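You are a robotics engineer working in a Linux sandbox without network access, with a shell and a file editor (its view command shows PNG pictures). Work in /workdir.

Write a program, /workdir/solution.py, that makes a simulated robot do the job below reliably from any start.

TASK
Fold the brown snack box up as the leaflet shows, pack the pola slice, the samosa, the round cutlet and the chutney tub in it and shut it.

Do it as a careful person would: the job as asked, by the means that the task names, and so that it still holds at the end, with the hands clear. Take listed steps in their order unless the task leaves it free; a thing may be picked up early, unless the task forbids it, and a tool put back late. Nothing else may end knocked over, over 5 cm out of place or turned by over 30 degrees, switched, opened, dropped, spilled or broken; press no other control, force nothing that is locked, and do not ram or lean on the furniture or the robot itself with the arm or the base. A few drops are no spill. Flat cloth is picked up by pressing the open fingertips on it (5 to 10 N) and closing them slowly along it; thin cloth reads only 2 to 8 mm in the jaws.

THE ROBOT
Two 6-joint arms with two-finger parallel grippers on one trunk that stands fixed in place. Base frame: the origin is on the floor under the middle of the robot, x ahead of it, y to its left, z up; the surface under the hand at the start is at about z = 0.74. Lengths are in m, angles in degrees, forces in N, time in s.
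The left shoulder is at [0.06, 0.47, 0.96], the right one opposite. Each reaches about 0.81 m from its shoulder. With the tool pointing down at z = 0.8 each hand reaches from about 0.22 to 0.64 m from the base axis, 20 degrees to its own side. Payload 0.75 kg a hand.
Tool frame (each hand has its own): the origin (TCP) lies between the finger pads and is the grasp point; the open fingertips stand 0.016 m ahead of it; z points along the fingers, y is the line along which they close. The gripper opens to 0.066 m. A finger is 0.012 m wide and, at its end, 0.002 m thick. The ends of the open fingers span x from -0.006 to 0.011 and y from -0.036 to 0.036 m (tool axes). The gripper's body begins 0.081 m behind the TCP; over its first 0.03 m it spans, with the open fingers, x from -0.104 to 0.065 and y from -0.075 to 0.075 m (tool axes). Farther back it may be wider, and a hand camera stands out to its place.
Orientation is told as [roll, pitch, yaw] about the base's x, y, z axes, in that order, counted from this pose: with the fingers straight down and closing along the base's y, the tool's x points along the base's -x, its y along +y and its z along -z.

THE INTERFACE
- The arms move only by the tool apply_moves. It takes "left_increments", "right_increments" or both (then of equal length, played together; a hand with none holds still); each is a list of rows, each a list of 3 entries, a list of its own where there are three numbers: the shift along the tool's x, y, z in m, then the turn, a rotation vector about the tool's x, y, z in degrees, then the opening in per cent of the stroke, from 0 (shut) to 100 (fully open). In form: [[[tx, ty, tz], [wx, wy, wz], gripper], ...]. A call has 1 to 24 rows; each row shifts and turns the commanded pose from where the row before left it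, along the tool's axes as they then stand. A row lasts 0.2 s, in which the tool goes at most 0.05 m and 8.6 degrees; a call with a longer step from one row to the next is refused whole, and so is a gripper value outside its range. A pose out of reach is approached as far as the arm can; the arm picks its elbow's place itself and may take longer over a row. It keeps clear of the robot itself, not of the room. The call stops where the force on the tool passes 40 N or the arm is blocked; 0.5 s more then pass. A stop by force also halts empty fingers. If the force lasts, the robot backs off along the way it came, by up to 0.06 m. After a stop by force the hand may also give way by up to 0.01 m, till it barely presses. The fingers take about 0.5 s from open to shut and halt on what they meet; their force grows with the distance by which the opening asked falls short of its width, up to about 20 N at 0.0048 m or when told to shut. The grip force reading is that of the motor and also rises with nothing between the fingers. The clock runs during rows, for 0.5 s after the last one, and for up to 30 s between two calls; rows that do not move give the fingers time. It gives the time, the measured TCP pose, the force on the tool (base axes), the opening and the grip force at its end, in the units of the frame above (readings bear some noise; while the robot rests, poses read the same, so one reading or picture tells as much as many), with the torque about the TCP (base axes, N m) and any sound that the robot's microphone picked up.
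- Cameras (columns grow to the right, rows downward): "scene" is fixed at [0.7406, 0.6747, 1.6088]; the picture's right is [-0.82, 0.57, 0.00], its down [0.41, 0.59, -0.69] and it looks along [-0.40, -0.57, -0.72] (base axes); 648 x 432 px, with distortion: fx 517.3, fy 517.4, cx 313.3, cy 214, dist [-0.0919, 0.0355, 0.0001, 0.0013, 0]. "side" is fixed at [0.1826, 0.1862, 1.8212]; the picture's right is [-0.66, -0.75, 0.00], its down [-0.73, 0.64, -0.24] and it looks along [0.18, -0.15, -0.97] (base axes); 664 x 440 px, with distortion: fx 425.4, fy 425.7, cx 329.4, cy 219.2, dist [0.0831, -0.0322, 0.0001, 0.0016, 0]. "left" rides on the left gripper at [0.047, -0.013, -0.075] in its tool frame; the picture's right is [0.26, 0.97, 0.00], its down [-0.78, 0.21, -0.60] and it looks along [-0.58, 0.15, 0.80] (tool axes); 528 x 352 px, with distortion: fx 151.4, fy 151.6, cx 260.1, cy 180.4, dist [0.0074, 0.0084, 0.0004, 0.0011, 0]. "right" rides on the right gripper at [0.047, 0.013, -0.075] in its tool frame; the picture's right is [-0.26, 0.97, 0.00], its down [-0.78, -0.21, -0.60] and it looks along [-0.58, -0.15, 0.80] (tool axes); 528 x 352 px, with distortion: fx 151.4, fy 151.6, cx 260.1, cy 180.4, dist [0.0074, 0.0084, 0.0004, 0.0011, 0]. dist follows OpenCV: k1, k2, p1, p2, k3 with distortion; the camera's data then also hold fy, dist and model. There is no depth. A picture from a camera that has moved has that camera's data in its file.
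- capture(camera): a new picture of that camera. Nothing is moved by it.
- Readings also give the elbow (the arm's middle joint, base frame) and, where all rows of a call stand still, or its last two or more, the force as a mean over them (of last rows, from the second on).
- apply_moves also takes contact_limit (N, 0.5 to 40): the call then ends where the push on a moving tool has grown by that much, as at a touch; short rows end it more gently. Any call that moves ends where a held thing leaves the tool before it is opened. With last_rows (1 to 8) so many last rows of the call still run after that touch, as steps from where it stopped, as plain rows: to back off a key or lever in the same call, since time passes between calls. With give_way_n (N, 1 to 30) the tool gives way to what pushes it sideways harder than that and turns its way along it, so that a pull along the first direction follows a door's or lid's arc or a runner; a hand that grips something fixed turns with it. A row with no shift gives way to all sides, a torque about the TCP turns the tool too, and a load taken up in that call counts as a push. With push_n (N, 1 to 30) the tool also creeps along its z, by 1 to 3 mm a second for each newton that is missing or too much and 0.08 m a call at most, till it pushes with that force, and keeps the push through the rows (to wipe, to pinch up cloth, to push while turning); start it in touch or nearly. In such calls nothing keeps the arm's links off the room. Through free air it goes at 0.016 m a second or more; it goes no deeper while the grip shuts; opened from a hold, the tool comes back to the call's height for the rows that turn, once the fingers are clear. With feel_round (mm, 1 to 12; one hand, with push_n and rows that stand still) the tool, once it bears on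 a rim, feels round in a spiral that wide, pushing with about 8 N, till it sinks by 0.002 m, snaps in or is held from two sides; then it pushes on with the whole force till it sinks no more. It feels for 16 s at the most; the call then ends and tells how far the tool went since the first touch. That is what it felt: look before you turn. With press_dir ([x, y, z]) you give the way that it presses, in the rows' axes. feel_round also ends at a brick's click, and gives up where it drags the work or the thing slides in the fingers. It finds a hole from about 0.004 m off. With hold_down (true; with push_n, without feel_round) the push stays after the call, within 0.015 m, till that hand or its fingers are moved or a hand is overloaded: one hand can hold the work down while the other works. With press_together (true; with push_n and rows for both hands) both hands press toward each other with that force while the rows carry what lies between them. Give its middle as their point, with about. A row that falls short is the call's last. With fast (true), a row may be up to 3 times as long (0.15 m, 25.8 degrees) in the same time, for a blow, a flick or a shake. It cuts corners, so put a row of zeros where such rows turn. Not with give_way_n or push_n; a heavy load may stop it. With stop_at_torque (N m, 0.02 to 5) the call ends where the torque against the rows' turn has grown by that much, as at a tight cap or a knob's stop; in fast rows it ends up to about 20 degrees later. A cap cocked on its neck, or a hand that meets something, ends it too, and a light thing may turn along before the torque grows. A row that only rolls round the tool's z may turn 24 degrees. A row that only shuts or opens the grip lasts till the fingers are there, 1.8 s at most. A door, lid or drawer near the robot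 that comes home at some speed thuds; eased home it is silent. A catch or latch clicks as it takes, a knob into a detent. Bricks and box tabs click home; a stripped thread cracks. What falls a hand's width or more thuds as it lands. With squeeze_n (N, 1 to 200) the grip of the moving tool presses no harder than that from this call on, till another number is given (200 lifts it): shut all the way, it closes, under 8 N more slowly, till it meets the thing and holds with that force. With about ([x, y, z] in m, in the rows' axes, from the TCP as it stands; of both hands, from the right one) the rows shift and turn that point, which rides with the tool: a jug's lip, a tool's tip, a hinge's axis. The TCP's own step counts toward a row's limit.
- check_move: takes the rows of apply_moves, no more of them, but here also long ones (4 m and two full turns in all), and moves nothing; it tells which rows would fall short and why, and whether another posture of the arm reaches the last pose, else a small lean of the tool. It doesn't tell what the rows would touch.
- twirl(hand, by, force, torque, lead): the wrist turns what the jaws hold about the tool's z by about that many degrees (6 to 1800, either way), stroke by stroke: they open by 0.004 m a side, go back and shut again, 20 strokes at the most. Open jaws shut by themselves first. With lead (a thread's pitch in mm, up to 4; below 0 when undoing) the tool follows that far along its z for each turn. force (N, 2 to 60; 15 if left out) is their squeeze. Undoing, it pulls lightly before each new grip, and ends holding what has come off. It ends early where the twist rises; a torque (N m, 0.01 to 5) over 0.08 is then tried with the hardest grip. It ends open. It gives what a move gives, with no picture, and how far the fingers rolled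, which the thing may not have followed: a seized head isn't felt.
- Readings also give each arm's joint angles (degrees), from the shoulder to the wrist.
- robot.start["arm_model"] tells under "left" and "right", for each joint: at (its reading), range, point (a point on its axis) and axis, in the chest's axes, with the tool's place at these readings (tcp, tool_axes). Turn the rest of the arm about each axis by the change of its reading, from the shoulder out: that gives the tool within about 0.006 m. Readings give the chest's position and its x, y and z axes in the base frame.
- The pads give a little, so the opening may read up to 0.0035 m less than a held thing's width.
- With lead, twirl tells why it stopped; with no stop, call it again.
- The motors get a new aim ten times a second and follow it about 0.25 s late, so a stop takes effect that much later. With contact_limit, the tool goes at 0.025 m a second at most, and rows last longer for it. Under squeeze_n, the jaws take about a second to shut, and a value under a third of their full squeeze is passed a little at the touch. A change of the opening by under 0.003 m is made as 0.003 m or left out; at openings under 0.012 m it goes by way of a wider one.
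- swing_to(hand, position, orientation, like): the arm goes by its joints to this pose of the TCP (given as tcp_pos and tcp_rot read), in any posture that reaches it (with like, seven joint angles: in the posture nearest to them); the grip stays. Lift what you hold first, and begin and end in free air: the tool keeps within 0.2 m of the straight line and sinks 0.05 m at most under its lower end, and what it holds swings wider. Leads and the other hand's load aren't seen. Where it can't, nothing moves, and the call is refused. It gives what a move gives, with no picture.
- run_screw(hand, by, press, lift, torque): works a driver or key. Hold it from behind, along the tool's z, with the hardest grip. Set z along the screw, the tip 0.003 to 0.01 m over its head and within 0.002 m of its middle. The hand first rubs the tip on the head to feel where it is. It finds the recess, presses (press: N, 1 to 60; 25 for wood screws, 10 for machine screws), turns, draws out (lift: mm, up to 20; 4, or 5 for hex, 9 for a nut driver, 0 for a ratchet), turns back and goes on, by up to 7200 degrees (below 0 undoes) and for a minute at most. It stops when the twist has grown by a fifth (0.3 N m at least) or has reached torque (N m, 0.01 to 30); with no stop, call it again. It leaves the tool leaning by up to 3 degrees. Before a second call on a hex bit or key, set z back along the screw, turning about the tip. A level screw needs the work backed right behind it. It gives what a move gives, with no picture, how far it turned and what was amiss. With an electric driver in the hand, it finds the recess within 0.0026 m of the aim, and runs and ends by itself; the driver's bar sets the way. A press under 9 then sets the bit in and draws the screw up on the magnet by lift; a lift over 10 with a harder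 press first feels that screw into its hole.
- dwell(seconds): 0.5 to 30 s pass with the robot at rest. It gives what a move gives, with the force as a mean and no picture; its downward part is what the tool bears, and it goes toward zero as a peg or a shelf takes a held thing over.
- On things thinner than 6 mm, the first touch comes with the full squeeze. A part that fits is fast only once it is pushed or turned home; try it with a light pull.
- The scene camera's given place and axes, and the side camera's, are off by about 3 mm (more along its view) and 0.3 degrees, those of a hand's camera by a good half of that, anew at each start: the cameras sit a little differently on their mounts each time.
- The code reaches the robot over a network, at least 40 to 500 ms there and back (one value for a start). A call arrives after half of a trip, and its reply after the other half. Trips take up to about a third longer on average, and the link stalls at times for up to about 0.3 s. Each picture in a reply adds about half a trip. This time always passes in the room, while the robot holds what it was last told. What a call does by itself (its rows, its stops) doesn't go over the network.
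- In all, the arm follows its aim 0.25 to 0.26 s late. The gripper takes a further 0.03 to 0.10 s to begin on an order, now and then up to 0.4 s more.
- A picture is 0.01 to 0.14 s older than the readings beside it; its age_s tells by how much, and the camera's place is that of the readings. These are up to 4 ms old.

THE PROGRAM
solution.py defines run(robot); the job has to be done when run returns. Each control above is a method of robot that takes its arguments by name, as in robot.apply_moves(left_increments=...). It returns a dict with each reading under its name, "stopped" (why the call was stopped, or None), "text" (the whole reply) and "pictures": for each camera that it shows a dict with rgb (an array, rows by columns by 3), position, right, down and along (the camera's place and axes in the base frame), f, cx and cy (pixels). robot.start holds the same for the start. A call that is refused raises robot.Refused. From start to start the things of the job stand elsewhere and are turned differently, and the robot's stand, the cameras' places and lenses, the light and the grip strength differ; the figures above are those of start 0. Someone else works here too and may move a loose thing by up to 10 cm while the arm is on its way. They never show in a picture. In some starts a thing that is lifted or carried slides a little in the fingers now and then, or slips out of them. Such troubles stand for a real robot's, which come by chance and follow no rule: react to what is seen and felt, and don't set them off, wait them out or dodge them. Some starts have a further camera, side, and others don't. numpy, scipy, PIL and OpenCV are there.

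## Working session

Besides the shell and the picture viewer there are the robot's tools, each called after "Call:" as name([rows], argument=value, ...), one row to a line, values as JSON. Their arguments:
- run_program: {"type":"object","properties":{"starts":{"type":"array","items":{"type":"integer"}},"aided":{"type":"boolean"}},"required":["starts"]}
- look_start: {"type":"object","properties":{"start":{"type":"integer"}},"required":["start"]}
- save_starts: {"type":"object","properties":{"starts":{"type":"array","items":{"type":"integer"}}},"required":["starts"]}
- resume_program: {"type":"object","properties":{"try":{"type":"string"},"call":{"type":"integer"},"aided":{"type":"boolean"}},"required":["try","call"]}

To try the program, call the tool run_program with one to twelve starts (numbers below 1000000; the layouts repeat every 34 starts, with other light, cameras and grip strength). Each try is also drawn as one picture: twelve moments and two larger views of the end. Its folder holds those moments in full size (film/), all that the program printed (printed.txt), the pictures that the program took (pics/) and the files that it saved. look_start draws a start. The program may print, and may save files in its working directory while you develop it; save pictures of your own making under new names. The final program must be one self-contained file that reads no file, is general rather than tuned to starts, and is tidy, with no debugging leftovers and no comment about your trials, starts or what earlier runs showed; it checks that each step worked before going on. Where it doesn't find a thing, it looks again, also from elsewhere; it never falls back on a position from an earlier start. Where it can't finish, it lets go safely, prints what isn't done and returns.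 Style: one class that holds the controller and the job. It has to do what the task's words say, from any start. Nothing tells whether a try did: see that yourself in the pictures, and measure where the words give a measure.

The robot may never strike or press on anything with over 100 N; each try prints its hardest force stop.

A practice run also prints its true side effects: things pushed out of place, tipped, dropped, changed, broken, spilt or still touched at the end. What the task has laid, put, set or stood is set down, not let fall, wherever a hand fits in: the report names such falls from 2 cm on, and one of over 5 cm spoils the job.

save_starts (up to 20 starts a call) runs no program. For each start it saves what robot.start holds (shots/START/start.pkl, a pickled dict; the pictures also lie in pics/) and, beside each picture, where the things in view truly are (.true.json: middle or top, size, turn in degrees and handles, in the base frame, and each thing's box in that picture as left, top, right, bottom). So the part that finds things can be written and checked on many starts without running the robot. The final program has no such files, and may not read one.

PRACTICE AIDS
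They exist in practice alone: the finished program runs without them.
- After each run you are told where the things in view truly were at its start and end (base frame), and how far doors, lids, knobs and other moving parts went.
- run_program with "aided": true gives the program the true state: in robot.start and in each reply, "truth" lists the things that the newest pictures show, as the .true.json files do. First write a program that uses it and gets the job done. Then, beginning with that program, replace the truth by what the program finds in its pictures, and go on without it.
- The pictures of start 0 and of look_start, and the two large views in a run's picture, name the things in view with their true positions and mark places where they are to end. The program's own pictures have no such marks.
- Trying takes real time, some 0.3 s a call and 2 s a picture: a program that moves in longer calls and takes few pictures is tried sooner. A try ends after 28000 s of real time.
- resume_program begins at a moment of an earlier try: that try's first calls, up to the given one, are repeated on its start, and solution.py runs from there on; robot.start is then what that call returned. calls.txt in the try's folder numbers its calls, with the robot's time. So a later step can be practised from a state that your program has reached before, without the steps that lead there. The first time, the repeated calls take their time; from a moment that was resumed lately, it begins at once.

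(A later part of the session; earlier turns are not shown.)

```bash
cd /workdir; ls; wc -l src/*.py lab.py ex.py solution.py; cat solution.py
```

```text
D.pkl
__pycache__
dev.py
ex.py
geo.py
lab.py
lp.sh
mont.py
o.sh
off.py
oo.sh
pics
runs
shots
solution.py
src
start0
t1.py
t10.py
t11.py
t2.py
t3.py
t4.py
t5.py
t6.py
t7.py
t8.py
t9.py
tab.py
v
vis.py
  212 src/a_geom.py
  321 src/b_vision.py
  112 src/c_arm.py
  198 src/d_control.py
  304 src/e_fold.py
  133 src/f_lid.py
  141 src/g_pack.py
   78 lab.py
  117 ex.py
   22 solution.py
 1638 total
import sys; sys.path.insert(0,'/workdir')
from ex import *
def run(robot):
    s=Lab(robot,'049_start3',533); h='left'; s.packed={}; s.waiting={}
    s.lift_off('right'); s.travel('right',np.array([.35,-.3,.95]),yawR(0),STROKE,.12)
    s.curl(h,'tuck',0,95); s.look([h])
    for k in ('near back ear','far back ear'):
        s.turn_ear(h,k,165); s.look([h])
    for k in ('near wing','far wing'):
        s.curl(h,k,0,162); s.look([h])
    s.hold_down('right',0,-0.01,18); s.dump()
    s.raise_lid(h,'near wing',94); s.look([h,'scene']); s.lift_off('right')
    s.travel('left',np.array([.25,.5,1.0]),yawR(0),STROKE,.25); s.dump()
    h='right'
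    s.shift_box(h,'front',0,.38,.06,0); s.look([h,'scene'])
    for k in FOODS:
        try: s.pack(h,k)
        except Failure as e: print(e)
    s.look([h,'scene']); s.dump(); print('SHUT')
    s.shut_lid()
    s.travel('right',np.array([.35,-.3,.95]),yawR(0),STROKE,.2); s.travel('left',np.array([.25,.5,1.0]),yawR(0),STROKE,.25)
    s.robot.capture(camera='scene'); s.show('left'); s.note(s.spy.dwell(seconds=20)); s.robot.capture(camera='scene'); s.show('left')
```

```bash
cd /workdir; cat src/a_geom.py src/c_arm.py
```

```text
from types import SimpleNamespace

import cv2
import numpy as np
from scipy.spatial.transform import Rotation

X, Y, Z = np.eye(3)
TABLE = 0.74            # height of the table top
CARD = 0.003            # thickness of the card
STROKE = 0.066          # widest opening of a gripper
DOWN = np.diag([-1.0, 1.0, -1.0])


# ---------------------------------------------------------------- geometry

def unit(v):
    v = np.asarray(v, float)
    return v / np.maximum(np.linalg.norm(v, axis=-1, keepdims=True), 1e-12)


def spin(vector):
    """Rotation matrix of a rotation vector in radians."""
    return Rotation.from_rotvec(vector).as_matrix()


def turn(axis, degrees):
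    return spin(unit(axis) * np.radians(degrees))


def rotvec(matrix):
    return Rotation.from_matrix(matrix).as_rotvec()


def from_rpy(angles):
    return Rotation.from_euler('xyz', angles, degrees=True).as_matrix() @ DOWN


def _panels():
    """The blank's panels: parent, a point of the crease, the way out from it, outline (flat, mm)."""
    def mirrored(half):
        return half + [(-x, y) for x, y in reversed(half)]

    table = {
        'base': (None, (0, 0), (0, 1), mirrored([(96.5, -101.5), (96.5, 101.5)])),
        'front': ('base', (0, -101.5), (0, -1), mirrored([(96.5, -149.5), (96.5, -101.5)])),
        'top': ('front', (0, -149.5), (0, -1), mirrored([(93.5, -156), (93.5, -149.5)])),
        'inner': ('top', (0, -156), (0, -1), mirrored([(90.5, -202.5), (93.5, -156)])),
        'back': ('base', (0, 101.5), (0, 1), mirrored([(96.5, 101.5), (96.5, 149.5)])),
        'lid': ('back', (0, 149.5), (0, 1), mirrored([(92, 149.5), (92, 343.5)])),
        'tuck': ('lid', (0, 343.5), (0, 1), mirrored([(85.5, 343.5), (75.5, 383.5)])),
    }
    for s, tag in ((-1, 'near'), (1, 'far')):
        for name, parent, crease, out, outline in (
                ('side', 'base', (96.5, 0), (1, 0), [(96.5, -98.5), (144, -98.5), (144, 98.5), (96.5, 98.5)]),
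                ('front ear', tag + ' side', (120, -98.5), (0, -1),
                 [(99.5, -157.5), (133, -157.5), (142, -137), (142, -98.5), (99.5, -98.5)]),
                ('back ear', tag + ' side', (120, 98.5), (0, 1),
                 [(99.5, 98.5), (142, 98.5), (142, 135), (132, 154.5), (99.5, 154.5)]),
                ('wing', 'lid', (92, 250), (1, 0),
                 [(92, 156.5), (101, 159.5), (110, 167), (121, 181), (131.5, 200), (131.5, 320.5), (92, 336.5)])):
            points = [(s * x, y) for x, y in outline][::s]
            table[f'{tag} {name}'] = (parent, (s * crease[0], crease[1]), (s * out[0], out[1]), points)

    def lift(points):
        points = np.array(points, float)
        return np.concatenate([points, np.zeros(points.shape[:-1] + (1,))], -1)

    return {name: dict(parent=parent, crease=lift(crease) / 1000, out=lift(out), axis=np.cross(lift(out), Z),
                       outline=lift(outline) / 1000)
            for name, (parent, crease, out, outline) in table.items()}


PANELS = _panels()
NAMES = list(PANELS)
CREASES = NAMES[1:]
BOX_SIZE = 6 + len(CREASES)


def _chain(name):
    return [] if name == 'base' else _chain(PANELS[name]['parent']) + [name]


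MOVED_BY = np.array([[crease in _chain(name) for crease in CREASES] for name in NAMES])


def panel_frames(box):
    """Rotation and shift that take each panel from the flat blank to its place in the base frame."""
    frames = {'base': (box['R'], box['p'])}
    for name in CREASES:
        panel = PANELS[name]
        R, t = frames[panel['parent']]
        fold = turn(panel['axis'], box[name])
        frames[name] = (R @ fold, t + R @ (panel['crease'] - fold @ panel['crease']))
    return frames


def flat_box(x, y, yaw):
    return dict({name: 0.0 for name in CREASES}, p=np.array([x, y, TABLE + CARD / 2]), R=turn(Z, yaw))


def moved_box(box, change):
    moved = dict(box, p=box['p'] + change[:3], R=spin(change[3:6]) @ box['R'])
    moved.update({name: box[name] + np.degrees(angle) for name, angle in zip(CREASES, change[6:])})
    return moved


def yaw_of(R):
    return np.degrees(np.arctan2(R[1, 0], R[0, 0]))


def _rim_samples(step=0.006):
    """Points along all panel edges and slots: panel, place, outward normal, panel joined there (or -1)."""
    rows = []

    def along(index, a, b, joined):
        length = np.linalg.norm(b - a)
        count = max(1, int(length / step))
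        for t in (np.arange(count) + 0.5) / count:
            point = a + t * (b - a)
            normal = np.cross(unit(b - a), Z)
            rows.append((index, point, normal, joined(point + 0.001 * normal)))

    def neighbour(point):
        for index, name in enumerate(NAMES):
            if cv2.pointPolygonTest(PANELS[name]['outline'][:, :2].astype('f') * 1000,
                                    tuple(point[:2] * 1000), False) > 0:
                return index
        return -1

    for index, name in enumerate(NAMES):
        outline = PANELS[name]['outline']
        for a, b in zip(outline, np.roll(outline, -1, 0)):
            along(index, a, b, neighbour)
    for s in (-1, 1):
        slot = np.array([[-18, -2.2, 0], [-18, 2.2, 0], [18, 2.2, 0], [18, -2.2, 0]]) / 1000 + [s * 0.053, -0.095, 0]
        for a, b in zip(slot, np.roll(slot, -1, 0)):
            along(0, a, b, lambda point: -2)
    index, point, normal, joined = (np.array(column) for column in zip(*rows))
    tab = (index == NAMES.index('inner')) & (normal[:, 1] < -0.9) & (abs(abs(point[:, 0]) - 0.0525) < 0.017)
    point[tab, 1] -= 0.003
    return index, point, normal, joined


RIM_PANEL, RIM_POINT, RIM_NORMAL, RIM_JOINED = _rim_samples()

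FINGER = np.array([(x, y, z) for xs, ys, z in (((-2, 8), (0, 2), 16), ((-15, 25), (5, 26), -40),
                                               ((-17, 31), (6, 29), -55), ((-10, 24), (7, 29), -66))
                   for x in xs for y in ys]) / 1000


def finger_points(side, opening):
    """Corners of one finger in the tool frame."""
    return (FINGER + [0, opening / 2, 0]) * [1, side, 1]


HAND = np.array([(x, y, z) for z in (-0.081, -0.111)
                 for x, y in ((-0.104, -0.03), (-0.104, 0.03), (0.065, -0.04), (0.065, 0.04),
                              (-0.02, -0.075), (-0.02, 0.075), (0.03, -0.075), (0.03, 0.075))])


def crease_frame(box, name, along=0.0):
    """A point on a crease, and the ways out from it, along it and up from the panel that it hangs on."""
    panel = PANELS[name]
    R, t = panel_frames(box)[panel['parent']]
    return SimpleNamespace(hinge=t + R @ (panel['crease'] + along * panel['axis']), out=R @ panel['out'],
                           axis=R @ panel['axis'], up=R[:, 2],
                           length=((PANELS['inner' if name == 'top' else name]['outline'] - panel['crease'])
                                   @ panel['out']).max())


def in_plane(crease, out, up, angle=0.0):
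    """A point across a crease, turned about it with the flap."""
    return crease.hinge + turn(crease.axis, angle) @ (out * crease.out + up * crease.up)


def jaws_across(crease, tilt, flip, lean):
    """Tool axes with the jaws closing across a crease, tilted inward about it and leaning along it."""
    across = turn(crease.axis, tilt) @ crease.out
    along = turn(across, lean) @ turn(crease.axis, tilt) @ -crease.up
    return np.array([np.cross(flip * across, along), flip * across, along]).T


def curl_plan(length, angle, most, goal):
    """How far inside a crease one fingertip stands, and the flap's angle, tool's tilt and opening that curl it."""
    def edge(fold):
        return (length - 0.5j * CARD) * np.exp(1j * np.radians(fold))

    inset = min(STROKE - 0.005 - edge(angle).real, 0.045)
    foot = -inset + 0.5j * CARD
    overlap, way = (edge(angle) - foot).imag + 0.002, []
    for fold in np.linspace(angle, goal, 2 + int((goal - angle) / 6)):
        span = edge(fold) - foot
        tilt = np.degrees(np.angle(span) - np.arcsin(min(overlap / abs(span), 1)))
        tilt = min(most, max(tilt, np.interp(fold, [min(angle, 55), 110], [-2, most])))
        jaw = np.exp(1j * np.radians(tilt))
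        width = (span / jaw).real - 0.09 * (span / jaw).imag
        if fold - tilt > 85:
            face = np.exp(1j * np.radians(fold - 90))
            width = (CARD / 2 - (foot / face).real) / (jaw / face).real
            if way and ((span / jaw).real < 0.005 or abs(foot + width * jaw) < 0.012):
                break
        way.append((fold, tilt, width))
    return inset, np.array(way)


def tip_at(point, R, y=0.0):
    """The pose that puts the lowest part of the fingers' ends, at y in the tool frame, on a point."""
    return dict(p=point - R @ [0.003 + 0.005 * np.clip(-8 * R[2, 0], -1, 1), y, 0.016], R=R)


def pressing(pose, point, force):
    return dict(pose, load=np.r_[force, np.cross(point - pose['p'], force)])
# ---------------------------------------------------------------- arms

HANDS = ('left', 'right')
JOINTS = [0, 1, 3, 4, 5, 6]
STIFFNESS = np.array([60.0, 280, 220, 42, 100, 10])             # N m per radian
LAG = np.radians([0.22, 0.72, 0.45, 0.2, 0.2, 0.36])            # by which friction keeps a joint behind
PLATFORM = (0.195, 0.88)                                        # front edge and top of the robot's stand
ARM_DOUBT = np.r_[[0.02, 0.02, 0.02, 0.04, 0.04, 0.04], [0.004] * 3, [0.012] * 3, [0.0018] * 3, [0.003] * 3]


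def make_arm(start, hand):
    """An arm's model, and its state: what was commanded, aimed at and read."""
    model, chest = start['arm_model'][hand], np.array(start['chest position'])
    u, _, v = np.linalg.svd(np.array(model['tool_axes']).T)
    position, R = np.array(start[hand + '_tcp_pos']), from_rpy(start[hand + '_tcp_rot'])
    camera, axes = camera_pose(start['pictures'][hand])
    return SimpleNamespace(
        at=np.radians(model['at'])[JOINTS], limits=np.radians(model['range'])[JOINTS],
        points=np.array(model['point'])[JOINTS] + chest, axes=unit(np.array(model['axis'])[JOINTS]),
        tcp=np.array(model['tcp']) + chest, R=u @ v, mount=(R.T @ (camera - position), axes @ R),
        error=np.zeros(len(ARM_DOUBT)), command=(position, R), q=np.radians(start[hand + '_joint angles'])[JOINTS],
        aim=None, adrift=True, heading=np.zeros(6), trim=np.zeros(6), load=np.zeros(6), opening=STROKE)


def forward(arm, q):
    """Tool position and rotation, Jacobian and joint places of the arm as its motors tell it."""
    R, t, axes, points = np.eye(3), np.zeros(3), [], []
    for axis, point, step in zip(arm.axes, arm.points, spin(arm.axes * (q - arm.at)[:, None])):
        axes.append(R @ axis)
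        points.append(R @ point + t)
        R, t = R @ step, t + R @ (point - step @ point)
    p, axes, points = R @ arm.tcp + t, np.array(axes), np.array(points)
    return p, R @ arm.R, np.vstack([np.cross(axes, p - points).T, axes.T]), points


def inverse(arm, p, R, q):
    """Joint angles near q for a pose as the motors tell it, and by how much they miss it."""
    for _ in range(40):
        here, facing, J, _ = forward(arm, q)
        miss = np.r_[p - here, 0.2 * rotvec(R @ facing.T)]
        if np.linalg.norm(miss) < 2e-5:
            break
        J[3:] *= 0.2
        step = J.T @ np.linalg.solve(J @ J.T + 1e-5 * np.eye(6), miss)
        q = np.clip(q + step * min(1, 0.4 / abs(step).max()), *arm.limits.T)
    return q, np.linalg.norm(miss)


def true_pose(arm, q):
    """Where the tool really is at these joint readings."""
    p, R, _, _ = forward(arm, q + arm.error[:6])
    lean = spin(arm.error[9:12])
    return arm.points[1] + arm.error[6:9] + lean @ (p - arm.points[1]), lean @ R


def joints_for(arm, p, R, q):
    """The joint readings near q at which the tool really is at this pose, and by how much they miss it."""
    lean = spin(arm.error[9:12])
    q, miss = inverse(arm, arm.points[1] + lean.T @ (p - arm.points[1] - arm.error[6:9]), lean.T @ R, q + arm.error[:6])
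    return q - arm.error[:6], miss


def allowed(arm, q, p, R, bend):
    """Whether the joints are within their ranges, the elbow is bent and the hand is clear of stand and table."""
    margin = np.degrees(np.minimum(q - arm.limits[:, 0], arm.limits[:, 1] - q))
    hand = p + HAND @ R.T
    return (margin.min() > 5 and np.degrees(q[2]) > bend and abs(q[3]) < 2 and hand[:, 2].min() > TABLE + 0.02
            and not ((hand[:, 0] < PLATFORM[0]) & (hand[:, 2] < PLATFORM[1])).any())


def posture(arm, p, R, bend=22):
    """Joint readings for a pose with the elbow up, or None where it is out of reach or meets the robot."""
    wrist = p - 0.2 * R[:, 2] - arm.points[1]
    seed = np.array([arm.axes[0, 2] * np.arctan2(wrist[1], wrist[0]), 0.5, 1.2, 0, 1.5, 0])
    _, facing, J, _ = forward(arm, seed)
    seed[5] = np.arctan2(np.cross(facing[:, 1], R[:, 1]) @ J[3:, 5], facing[:, 1] @ R[:, 1])
    q, miss = joints_for(arm, p, R, seed)
    return q if miss < 0.001 and allowed(arm, q, p, R, bend) else None


def track(arm, poses, bend=22):
    """Joint readings along straight lines through poses, or None where the arm cannot follow them."""
    joints = [posture(arm, poses[0]['p'], poses[0]['R'], bend)]
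    if joints[0] is None:
        return None
    for first, second in zip(poses, poses[1:]):
        shift, twist = second['p'] - first['p'], rotvec(second['R'] @ first['R'].T)
        count = int(max(np.linalg.norm(shift) / 0.05, np.linalg.norm(twist) / 0.16)) + 1
        for t in np.arange(1, count + 1) / count:
            p, R = first['p'] + t * shift, spin(t * twist) @ first['R']
            q, miss = joints_for(arm, p, R, joints[-1])
            if miss > 0.001 or abs(q - joints[-1]).max() > 0.7 or not allowed(arm, q, p, R, bend):
                return None
            joints.append(q)
    return np.array(joints)


def give(arm, q, load):
    """How far the joints yield to their own weight and to a force and torque that the tool exerts."""
    _, R, J, points = forward(arm, q)
    centres = np.array([(points[1] + points[2]) / 2, (points[2] + points[3]) / 2, points[4],
                        points[4] + R @ [-0.02, 0, 0.11]])
    weights = np.outer([0.45, 0.4, 0.25, 0.42], -9.8 * Z)
    sag = [np.cross(centres[first:] - points[j], weights[first:]).sum(0) @ J[3:, j]
           for j, first in enumerate((0, 0, 1, 2, 3, 3))]
    return (sag - J.T @ load) / STIFFNESS


def cross_matrix(v):
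    return np.cross(np.eye(3), v)
```

```bash
cd /workdir; cat src/d_control.py lab.py ex.py
```

```text
# ---------------------------------------------------------------- the job

class Failure(Exception):
    """A step that could not be done."""


class BoxPacker:
    PARTS = dict(left=slice(BOX_SIZE, BOX_SIZE + 18), right=slice(BOX_SIZE + 18, BOX_SIZE + 36),
                 scene=slice(BOX_SIZE + 36, BOX_SIZE + 42), side=slice(BOX_SIZE + 42, BOX_SIZE + 48))

    def __init__(self, robot):
        self.robot = robot
        self.arms = {hand: make_arm(robot.start, hand) for hand in HANDS}
        self.fixed = {name: np.zeros(6) for name in ('scene', 'side') if name in robot.start['pictures']}
        self.doubt = np.diag(np.r_[np.zeros(BOX_SIZE), ARM_DOUBT, ARM_DOUBT, ([0.004] * 3 + [0.005] * 3) * 2] ** 2)
        self.box = None
        self.note(robot.start)
        for arm in self.arms.values():
            arm.aim = arm.q

    # ------------------------------------------------------------ moving

    def note(self, reply):
        self.reading = reply
        for hand, arm in self.arms.items():
            arm.q, _ = inverse(arm, np.array(reply[hand + '_tcp_pos']), from_rpy(reply[hand + '_tcp_rot']),
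                               np.radians(reply[hand + '_joint angles'])[JOINTS])

    def pose(self, hand):
        """Where the tool is."""
        return true_pose(self.arms[hand], self.arms[hand].q)

    def aimed(self, hand):
        """Where the tool was last sent."""
        return true_pose(self.arms[hand], self.arms[hand].aim)

    def sync(self, hand):
        """Make the robot's commanded pose known again; the hand must be in free air."""
        arm = self.arms[hand]
        p, R, _, _ = forward(arm, arm.q - give(arm, arm.q, np.zeros(6)))
        angles = Rotation.from_matrix(R @ DOWN).as_euler('xyz', degrees=True)
        self.note(self.robot.swing_to(hand=hand, position=p.tolist(), orientation=angles.tolist(),
                                      like=self.reading[hand + '_joint angles']))
        arm.command, arm.aim, arm.heading, arm.trim, arm.load = (p, R), arm.q, np.zeros(6), np.zeros(6), np.zeros(6)
        arm.adrift = False

    def rows_to(self, hand, q, opening, load):
        """Rows that bring the joints to q, with their friction and their give made up for."""
        arm = self.arms[hand]
        arm.heading = np.clip(arm.heading + (q - arm.aim) / np.radians(0.06), -1, 1)
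        arm.aim, arm.opening, arm.load = q, opening, load
        p, R, _, _ = forward(arm, q - give(arm, q, load) + LAG * arm.heading + arm.trim)
        here, facing = arm.command
        twist = rotvec(facing.T @ R)
        count = int(max(np.linalg.norm(p - here) / 0.048, np.degrees(np.linalg.norm(twist)) / 8.4)) + 1
        arm.command = p, R
        return [[((facing @ spin(twist * i / count)).T @ (p - here) / count).tolist(),
                 np.degrees(twist / count).tolist(), float(np.clip(100 * opening / STROKE, 0, 100))]
                for i in range(count)]

    def play(self, rows, **options):
        """Send rows of one or both hands; returns whether they all ran."""
        length = max(map(len, rows.values()))
        rows = {hand: own + [[[0, 0, 0], [0, 0, 0], own[-1][2]]] * (length - len(own)) for hand, own in rows.items()}
        for first in range(0, length, 24):
            self.note(self.robot.apply_moves(**{hand + '_increments': own[first:first + 24]
                                                for hand, own in rows.items()}, **options))
            if self.reading['stopped'] or 'out of reach' in self.reading['text']:
                for arm in self.arms.values():
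                    arm.command, arm.adrift = forward(arm, arm.q)[:2], True
                    arm.aim, arm.heading, arm.trim, arm.load = arm.q, np.zeros(6), np.zeros(6), np.zeros(6)
                return False
        return True

    def path_rows(self, hand, stops, speed=0.15, rate=35):
        """Rows along straight lines through stops: dicts of p, R, opening and load, each kept if left out."""
        arm, rows = self.arms[hand], []
        for stop in stops:
            (here, facing), load = self.aimed(hand), arm.load
            p, R = stop.get('p', here), stop.get('R', facing)
            twist = rotvec(R @ facing.T)
            count = int(max(np.linalg.norm(p - here) / speed, np.degrees(np.linalg.norm(twist)) / rate) / 0.2) + 1
            count = max(count, stop.get('rows', 1))
            for t in np.arange(1, count + 1) / count:
                q, miss = joints_for(arm, here + t * (p - here), spin(t * twist) @ facing, arm.aim)
                if miss > 0.004:
                    raise Failure(f'the {hand} arm cannot reach {np.round(p, 3)}')
                rows += self.rows_to(hand, q, stop.get('opening', arm.opening),
                                     load + t * (stop.get('load', load) - load))
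        return rows

    def follow(self, hand, stops, speed=0.15, rate=35, **options):
        return self.play({hand: self.path_rows(hand, stops, speed, rate)}, **options)

    def move(self, hand, speed=0.15, rate=35, **stop):
        return self.follow(hand, [stop], speed, rate)

    def travel(self, hand, p, R, opening=None, height=0.1, level=False):
        """Go to a pose by the joints, at a height at which the fingers clear everything; level keeps a load flat."""
        arm = self.arms[hand]
        here, facing = self.aimed(hand)
        rows = []
        if here[2] < TABLE + height:
            rows = self.path_rows(hand, [dict(p=self.above(hand, here, facing, height), load=np.zeros(6))])
        if arm.adrift:
            if rows:
                self.play({hand: rows})
            self.sync(hand)
            rows = []
        start, goal = arm.aim, posture(arm, self.above(hand, p, R, height), R, 8)
        if goal is None:
            raise Failure(f'the {hand} arm cannot reach {np.round(p, 3)}')
        count = int(np.degrees(abs(goal - start) / [4.5, 5, 6, 7, 7, 8]).max()) + 1
        for t in np.arange(1, count + 1) / count:
            q = start + t * (goal - start)
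            point, axes = true_pose(arm, q)
            point[2] = max(point[2], TABLE + height)
            upright = spin(np.cross(axes @ unit(facing[2] + t * (R[2] - facing[2])), Z)) @ axes
            for wish in [upright] * level + [axes]:
                raised, miss = joints_for(arm, point, wish, q)
                if miss < 0.01:
                    q = raised
                    break
            rows += self.rows_to(hand, q, arm.opening if opening is None else opening, np.zeros(6))
        if not self.play({hand: rows + self.path_rows(hand, [dict(p=p, R=R)])}) and not level:
            raise Failure(f'the {hand} arm was stopped on its way')

    def above(self, hand, p, R, height):
        """The point at this height over p, drawn toward the shoulder as far as the reach demands."""
        arm = self.arms[hand]
        high = np.r_[p[:2], max(p[2], TABLE + height)]
        for _ in range(12):
            if posture(arm, high, R, 12) is not None:
                break
            high = high + 0.005 * unit((arm.points[1] - high) * [1, 1, 0]) * (1 if high[0] > 0.3 else 0)
        return high

    def settle(self, hand, within=0.0012, tries=4):
        """In free air, work off what the joints still miss of their aim."""
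        arm = self.arms[hand]
        for _ in range(tries):
            miss = arm.aim - arm.q
            if np.linalg.norm(self.pose(hand)[0] - self.aimed(hand)[0]) < within and abs(miss).max() < 0.008:
                break
            off = abs(miss) > np.radians(0.06)
            onward = off & (miss * arm.heading > 0)
            arm.trim = arm.trim + miss * np.where(onward, 1, 0.3 * off)
            arm.heading = np.where(off & ~onward, np.sign(miss), arm.heading)
            self.play({hand: self.rows_to(hand, arm.aim, arm.opening, arm.load)})

    # ------------------------------------------------------------ looking

    def view(self, camera, picture=None):
        """A picture from where its camera is believed to be, and how that place follows from the errors."""
        picture = picture or self.robot.capture(camera=camera)['pictures'][camera]
        follows = np.zeros((6, len(self.doubt)))
        if camera in self.fixed:
            view = make_view(picture)
            follows[:, self.PARTS[camera]] = np.eye(6)
            return dict(moved_view(view, view['position'], self.fixed[camera]), follows=follows)
        arm = self.arms[camera]
        view = make_view(picture, arm.mount, self.reading[camera + '_opening'])
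        q, _ = inverse(arm, *view['tool'], arm.q)
        p, R = true_pose(arm, q)
        lever = R @ (arm.mount[0] + arm.error[12:15])
        stand, mount = np.eye(6), np.kron(np.eye(2), R)
        stand[:3, 3:], mount[:3, 3:] = -cross_matrix(p - arm.points[1]), cross_matrix(lever) @ R
        follows[:, self.PARTS[camera]] = np.hstack([forward(arm, q + arm.error[:6])[2], stand, mount])
        return dict(view, position=p + lever, axes=arm.mount[1] @ (R @ spin(arm.error[15:])).T, tool=(p, R),
                    follows=follows)

    def fit(self, views, box, shift, twist, creases, reaches):
        """One fit of the box, from a guess that may be off by shift (m), twist and creases (degrees)."""
        loose = np.r_[shift, shift, 0, 0, 0, np.radians([twist] + [creases.get(name, 0) for name in CREASES])]
        doubt = self.doubt + np.diag(np.r_[loose, np.zeros(len(self.doubt) - BOX_SIZE)] ** 2)
        follows = np.vstack([np.eye(BOX_SIZE, len(doubt))] + [view['follows'] for view in views])
        jitter = np.concatenate([[1e-6] * BOX_SIZE] + [[0.0002] * 3 + [0.0003] * 3 if view['tool'] is None
                                                       else [0.0007] * 3 + [0.003] * 3 for view in views])
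        prior = follows @ doubt @ follows.T + np.diag(jitter ** 2)
        state, posterior, support = fit_box(box, views, prior, reaches)
        gain = np.linalg.solve(prior, follows @ doubt).T
        change = gain @ state
        found, visible = np.sum(list(support.values()), 0)
        return SimpleNamespace(box=moved_box(box, change), change=change, support=support, views=views, state=state,
                               doubt=doubt - gain @ (prior - posterior) @ gain.T, found=found,
                               share=found / max(visible, 1))

    def accept(self, fit):
        self.box, self.doubt = fit.box, (fit.doubt + fit.doubt.T) / 2
        for hand, arm in self.arms.items():
            arm.error = arm.error + fit.change[self.PARTS[hand]]
        for name in self.fixed:
            self.fixed[name] = self.fixed[name] + fit.change[self.PARTS[name]]

    def at(self, *point):
        """A point of the box's frame (m, z from the table) in the base frame."""
        return self.box['p'] + self.box['R'] @ (np.array(point) - CARD / 2 * Z)

import os,sys,pickle,glob
exec(''.join(open(f).read() for f in sorted(glob.glob('/workdir/src/[a-y]_*.py'))))
np.set_printoptions(precision=4,suppress=True,linewidth=220)
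TN={'front':'front wall','top':'wall top','inner':'inner wall','back':'back wall','lid':'lid','tuck':'lid flap','near side':'left side','far side':'right side','near front ear':'left front ear','far front ear':'right front ear','near back ear':'left back ear','far back ear':'right back ear','near wing':'left lid wing','far wing':'right lid wing'}
def I(v): return ','.join(str(int(round(x))) for x in v)
def short(k): return ''.join(w[0] for w in k.split()) if ' ' in k else k
def draw(view,box,scale=1):
    im=cv2.resize(view['rgb'].clip(0,255).astype('u1')[...,::-1],None,fx=scale,fy=scale,interpolation=cv2.INTER_CUBIC)
    r=visible_rims(view,panel_frames(box))
    if len(r['index']):
        off,cl=find_edges(view,r,3)
        for p,b,o,c in zip(r['pixel'],r['bare'],off,cl):
            col=((0,255,0) if b else (255,255,0)) if c>.3 and abs(o)<1.6 else (0,0,255)
            cv2.circle(im,tuple(np.round(((p+.5)*scale-.5)*16).astype(int)),int(14*scale**.5),col,-1,cv2.LINE_AA,4)
    cs,_=cv2.findContours(cv2.resize(view['hidden'],None,fx=scale,fy=scale).astype('u1'),0,2); cv2.drawContours(im,cs,-1,(255,0,255),1)
    return im
class Spy:
    def __init__(s,robot):
        s.r=robot; s.start=robot.start; s.Refused=robot.Refused; s.T={}; s.n=0; s.up(robot.start); s.log=[]
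    def up(s,r):
        for t in r.get('truth') or []: s.T[t['name'].replace('brown snack box','').strip()]=t
    def __getattr__(s,k):
        def f(**kw):
            r=getattr(s.r,k)(**kw); s.up(r); s.n+=1
            if r.get('stopped') or 'out of reach' in r['text']: print('   !!',s.n,k,r.get('stopped'),[l for l in r['text'].split('\n') if 'reach' in l])
            snd=[l for l in r['text'].split('\n') if 'sound' in l or 'heard' in l or 'click' in l or 'thud' in l]
            if snd: print('   ~~',s.n,snd)
            return r
        return f
class Lab(BoxPacker):
    def __init__(s,robot,run=None,n=0):
        sys.stdout=open('out.txt','w',buffering=1); s.spy=s.robot=Spy(robot); s.k=0
        if run: s.load(run,n)
        else: super().__init__(s.spy)
    def tbox(s,box=None):
        T=s.spy.T; b=dict(box or s.box or flat_box(0,0,0))
        if '' in T: b['p']=np.array(T['']['centre'][:2]+[.7415]); b['R']=turn(Z,T['']['yaw'])
        for k,n in TN.items():
            if n in T: b[k]=T[n]['now']
        return b
    def ang(s):
        T=s.spy.T
        if '' not in T: return ''
        b=T['']; return f"T{b['centre'][:2]} {b['yaw']:.0f} "+(f"tilt{b['tilt']} " if b['tilt'] else '')+' '.join(f"{short(k)}={T[n]['now']}" for k,n in TN.items() if n in T and abs(T[n]['now'])>1.5)
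    def show(s,h,tag=''):
        r=s.reading; p,R=s.pose(h); a,A=s.aimed(h); Rb=s.box['R']
        print(f"{s.spy.n:3d} {tag} {h[0]}",I(Rb.T@(p-s.at(0,0,0))*1e3),'e',I(Rb.T@(p-a)*1e3),'F',I(Rb.T@r[h+'_wrist_force']),'o',round(r[h+'_opening']*1e3,1),round(r[h+'_grasp_force']),s.ang())
    def accept(s,fit):
        super().accept(fit); b=s.box; t=s.tbox()
        print(f"{s.spy.n:3d} fit{s.k} {fit.found:.0f} {fit.share:.2f} d",np.round((b['p']-t['p'])*1e3,1)[:2],round(yaw_of(b['R'])-yaw_of(t['R']),1),' '.join(f"{short(k)}={b[k]:.0f}/{t[k]:.0f}" for k in CREASES if abs(b[k])+abs(t[k])>2))
        for i,v in enumerate(fit.views):
            v=moved_view(v,v['position'] if v['tool'] is None else v['tool'][0],fit.state[BOX_SIZE+6*i:][:6])
            cv2.imwrite(f'fit{s.k:03d}_{i}.jpg',draw(v,b,1.5))
        s.k+=1
    def tlook(s,cams,shift=.003,twist=1,creases={},reaches=(8,5,3,3),truth=True):
        views=[s.view(c) for c in cams]; b=s.box
        if truth:
            t=s.tbox(); b=dict(b,**{k:t[k] for k in CREASES})
            if np.linalg.norm(t['p']-b['p'])>.012 or abs(yaw_of(t['R'])-yaw_of(b['R']))>2: b=t; shift=.01; twist=3
        s.accept(s.fit(views,b,shift,twist,creases,reaches))
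    def dump(s):
        pickle.dump(dict({k:v for k,v in s.__dict__.items() if k not in('robot','spy','reading')},TT=s.spy.T),open(f'state{s.spy.n}.pkl','wb')); print('dump',s.spy.n)
    def load(s,run,n):
        s.__dict__.update(pickle.load(open(f'/workdir/runs/{run}/state{n}.pkl','rb'))); s.spy.T=s.TT; s.spy.up(s.spy.start); s.note(s.spy.start); s.spy.n=n
    def trace(s,h,tag): s.show(h,tag)
    def look(s,cams,spreads={},shift=.005,twist=1.5):
        views=[s.view(c) for c in cams]; t=s.tbox(); b=dict(s.box)
        if np.linalg.norm(t['p']-b['p'])>.015 or abs(yaw_of(t['R'])-yaw_of(b['R']))>3: print('   reseed'); b.update(p=t['p']+[.003,.002,0],R=t['R']); shift=.008
        b.update({k:t[k] for k in CREASES})
        f=s.fit(views,b,shift,twist,{k:3 for k in CREASES if abs(t[k])>3 or k in spreads},(8,5,3,3)); s.accept(f)
        for k,(lo,hi) in spreads.items():
            if hi>lo:
                vs=[moved_view(v,v['position'] if v['tool'] is None else v['tool'][0],f.state[BOX_SIZE+6*i:][:6]) for i,v in enumerate(views)]
                A=np.arange(lo,hi,3.); S=np.array([fold_score(vs,dict(s.box,**{k:a}),k) for a in A]); far=abs(A-A[S.argmax()])>8
                print('   scan',k,A[S.argmax()].round(),S.max().round(),S[far].max().round() if far.any() else '', 'true',t[k])
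        for k in CREASES:
            if abs(s.box[k]-t[k])>4: print('   off',k,s.box[k],t[k]); s.box[k]=t[k]
        pickle.dump((views,s.box,t),open(f'look{s.k-1:03d}.pkl','wb')) if 0 else None
from lab import *
WIDE=(25,25,25,16,16,12,8,5,3,3)
def yawR(a): return turn(Z,a)@DOWN
def calib(s,h='left',poses=((0,0,.14,-50,0,0),(0,-.03,.11,-120,20,0),(0.02,0.03,.12,10,0,-20),(0,0,.1,-90,0,25))):
    for i,(x,y,z,a,tx,ty) in enumerate(poses):
        s.move(h,p=s.at(x,y,z),R=spin(np.radians([tx,ty,0]))@yawR(a),opening=STROKE)
        v=[s.view(h)]
        if i==0:
            pic=s.robot.capture(camera=h)['pictures'][h]
            f=s.fit([s.view(h,pic)],s.box,0,0,{},WIDE); d=s.doubt; s.accept(f); s.doubt=d; v=[s.view(h,pic)]
            s.arms[h].aim=s.arms[h].aim
        s.accept(s.fit(v,s.box,0,0,{},(12,8,5,3,3))); s.show(h,'cal')
    print('err',s.arms[h].error)
def begin(s):
    s.box=s.tbox(); s.sync('left'); s.sync('right')
    s.move('right',p=np.array([.3,-.42,1.05]),R=yawR(0)); s.move('left',p=np.array([.3,.42,1.05]),R=yawR(0))
    s.tlook(list(s.fixed),.01,3)
def pinch(s,h,name,along,length,flip=1,plan=None,rate=30,press=14,squeeze=8,w0=.066):
    P=PANELS[name]; Rb=s.box['R']; u=Rb@P['out']; ax=Rb@P['axis']
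    hinge=s.at(*(P['crease']+along*P['axis']+CARD/2*Z))
    I=hinge+u*(length+.004-w0)+CARD/2*Z
    def stop(phi,w,I,lift=0):
        d=turn(ax,phi)@u; z=turn(ax,phi)@-Z; y=d*flip; R=np.array([np.cross(y,z),y,z]).T
        return dict(p=I+d*w/2-R@[.003,0,.016]+lift*Z,R=R)
    def ld(st,pt,n): F=-n*Z; return np.r_[F,np.cross(pt-st['p'],F)]
    s.move(h,**stop(-1.8,w0,I,.05),opening=w0); s.move(h,**stop(-1.8,w0,I,.008)); s.settle(h); s.show(h,'hover')
    s.tlook([h]); hinge=s.at(*(P['crease']+along*P['axis']+CARD/2*Z)); I=hinge+u*(length+.004-w0)+CARD/2*Z
    s.move(h,**stop(-1.8,w0,I,.005)); s.settle(h); s.show(h,'hover')
    st=stop(-1.8,w0,I); s.follow(h,[st,dict(load=ld(st,I,8),rows=3)],speed=.03); s.show(h,'press')
    s.follow(h,[dict(opening=w0-.006,rows=3)]); s.show(h,'close'); s.follow(h,[dict(load=ld(st,I,press),rows=2)]); s.show(h,'press')
    s.follow(h,[dict(opening=0,rows=5)],squeeze_n=squeeze); s.show(h,'shut')
    w=s.reading[h+'_opening']; a=w-length
    I=hinge-u*a+CARD/2*Z
    s.dump()
    for grp in plan:
        sts=[]
        for th in grp:
            E=hinge+turn(ax,th)@(u*length-CARD/2*Z); v=E-I; phi=np.degrees(np.arctan2(v[2],v@u)); w=np.linalg.norm(v)
            st=stop(phi,w,I); sts.append(dict(st,load=ld(st,I,press+min(th,8)*.8)))
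        s.follow(h,sts,speed=.2,rate=rate); s.show(h,f'th{th} {w*1e3:.1f} tq {(s.box["R"].T@s.reading[h+"_ft_torque"])@P["axis"]:.2f}')
        if s.reading[h+'_opening']<.04: break
    s.spy.capture(camera='scene'); s.spy.capture(camera=h)
    s.follow(h,[dict(load=np.zeros(6))])
    s.follow(h,[dict(opening=STROKE,rows=3)],squeeze_n=200); s.show(h,'open')
    s.follow(h,[dict(load=np.zeros(6)),dict(p=s.aimed(h)[0]-s.aimed(h)[1][:,2]*.06)],speed=.05); s.show(h,'up')
    for i in range(1): s.note(s.spy.dwell(seconds=3)); s.show(h,'dwell')

def pinch2(s,h,name,along,length,flip,cycles,press=28,squeeze=15,w0=.066,tilt=-3):
    P=PANELS[name]
    def geo():
        Rb=s.box['R']; return Rb@P['out'],Rb@P['axis'],s.at(*(P['crease']+along*P['axis']+CARD/2*Z))
    u,ax,hinge=geo(); I=hinge+u*(length+.004-w0)+CARD/2*Z
    def stop(phi,w,I,lift=0):
        d=turn(ax,phi)@u; z=turn(ax,phi)@-Z; y=d*flip; R=np.array([np.cross(y,z),y,z]).T
        return dict(p=I+d*w/2-R@[.003,0,.016]+lift*Z,R=R)
    def ld(st,pt,n): F=-n*Z; return np.r_[F,np.cross(pt-st['p'],F)]
    s.move(h,**stop(tilt,w0,I,.05),opening=w0)
    for plan in cycles:
        s.move(h,**stop(tilt,w0,I,.012)); s.tlook([h],.004,1); u,ax,hinge=geo(); I=hinge+u*(length+.004-w0)+CARD/2*Z
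        s.move(h,**stop(tilt,w0,I,.005)); s.settle(h)
        st=stop(tilt,w0,I); s.follow(h,[st,dict(load=ld(st,I+u*.025,7),rows=2)],speed=.03)
        s.follow(h,[dict(opening=w0-.009,rows=3)],squeeze_n=200); s.show(h,'close')
        s.follow(h,[dict(load=ld(st,I+u*.008,press),rows=2),dict(opening=0,rows=3)],squeeze_n=squeeze); s.show(h,'shut')
        w=s.reading[h+'_opening']; I2=hinge-u*(w-length)+CARD/2*Z
        for grp in plan:
            sts=[]
            for th in grp:
                E=hinge+turn(ax,th)@(u*length-CARD/2*Z); v=E-I2; phi=np.degrees(np.arctan2(v[2],v@u)); w=np.linalg.norm(v)
                st=stop(phi,w,I2); sts.append(dict(st,load=ld(st,I2,press+min(th,8)*1)))
            s.follow(h,sts,speed=.2,rate=30); s.show(h,f'th{th} {w*1e3:.1f} tq {(s.box["R"].T@s.reading[h+"_ft_torque"])@P["axis"]:.2f}')
            if s.reading[h+'_opening']<.04: break
        s.follow(h,[dict(load=ld(st,I2,5))],squeeze_n=squeeze)
        s.follow(h,[dict(opening=STROKE,load=np.zeros(6),rows=3)],squeeze_n=200)
        if s.reading['stopped']: s.follow(h,[dict(opening=STROKE,rows=3)])
        s.move(h,p=s.aimed(h)[0]+.02*Z); s.sync(h); s.show(h,'open')

def bend(s,h,name,along,length,flip,phis,press=15,squeeze=200,tilt=-2,a=.006):
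    P=PANELS[name]
    def geo():
        Rb=s.box['R']; return Rb@P['out'],Rb@P['axis'],s.at(*(P['crease']+along*P['axis']+CARD/2*Z))
    def stop(phi,w,I,lift=0):
        d=turn(ax,phi)@u; z=turn(ax,phi)@-Z; y=d*flip; R=np.array([np.cross(y,z),y,z]).T
        return dict(p=I+d*w/2-R@[.003,0,.016]+lift*Z,R=R)
    def ld(st,pt,n): F=-n*Z; return np.r_[F,np.cross(pt-st['p'],F)]
    u,ax,hinge=geo(); th=s.tbox()[name]; w0=min(.066,max(.025,length*np.cos(np.radians(th))+a+.012)); I=hinge-u*a+CARD/2*Z
    s.move(h,**stop(tilt,w0,I,.06),opening=w0); s.tlook([h,'scene'],.004,1,{name:2}); u,ax,hinge=geo(); I=hinge-u*a+CARD/2*Z
    s.move(h,**stop(tilt,w0,I,.005)); s.settle(h)
    st=stop(tilt,w0,I); s.follow(h,[st,dict(load=ld(st,I,press),rows=2)],speed=.03); s.show(h,'press')
    I=hinge-u*.002+CARD/2*Z; w=w0
    for i in range(2):
        w1=.006 if i==0 else s.reading[h+'_opening']+.002
        st=stop(tilt,w1,I); s.follow(h,[dict(st,load=ld(st,I,press),opening=w+(0-w)*t if i==0 else 0) for t in ((.25,.5,.75,1) if 0 else (1,))]+[dict(rows=3)],squeeze_n=squeeze,speed=.03); s.show(h,'shut')
    for phi in phis:
        w=s.reading[h+'_opening']+.002; I=hinge-u*.002+CARD/2*Z+max(phi,0)/50*(.004*Z-.004*u)
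        st=stop(phi,w,I); s.follow(h,[dict(st,load=ld(st,I,press*.6))],rate=25); s.show(h,f'phi{phi} tq {(s.box["R"].T@s.reading[h+"_ft_torque"])@P["axis"]:.2f}')
    st=stop(tilt,w,I); s.follow(h,[dict(st,load=ld(st,I,press*.5))],rate=25)
    s.follow(h,[dict(opening=w0,rows=2),dict(load=np.zeros(6))],squeeze_n=200)
    if s.reading['stopped']: s.follow(h,[dict(opening=w0,rows=3)])
    s.move(h,p=s.aimed(h)[0]+.06*Z); s.sync(h); s.show(h,'open')

def face(s,h,name,along,flip,r,seq,squeeze=200,press=5):
    P=PANELS[name]
    def geo():
        Rb=s.box['R']; return Rb@P['out'],Rb@P['axis'],s.at(*(P['crease']+along*P['axis']+CARD/2*Z))
    def stop(th,r):
        d=turn(ax,th-90)@u; z=turn(ax,th-90)@-Z; y=d*flip; R=np.array([np.cross(y,z),y,z]).T
        return dict(p=hinge-z*r-R@[.003,0,.016],R=R)
    u,ax,hinge=geo(); th=s.tbox()[name]; t0=max(th,75)
    s.move(h,**stop(t0,.07),opening=.035); s.tlook([h],.004,1,{name:2}); u,ax,hinge=geo()
    s.move(h,**stop(t0,r),speed=.06); s.follow(h,[dict(opening=0,rows=4)],squeeze_n=squeeze); s.show(h,'grip')
    for t in seq:
        if t<0: s.note(s.spy.dwell(seconds=-t))
        else: s.follow(h,[dict(stop(t,r),load=np.r_[0,0,-press,0,0,0])],rate=25)
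        s.show(h,f'th{t} tq {(s.box["R"].T@s.reading[h+"_ft_torque"])@P["axis"]:.2f}')
    s.follow(h,[dict(stop(t0+5,r),load=np.zeros(6))],rate=25); s.show(h,f'back tq {(s.box["R"].T@s.reading[h+"_ft_torque"])@P["axis"]:.2f}')
    s.follow(h,[dict(opening=.04,rows=3)],squeeze_n=200); s.show(h,'open')
    s.move(h,**stop(t0+5,.07)); s.show(h,'up')
```

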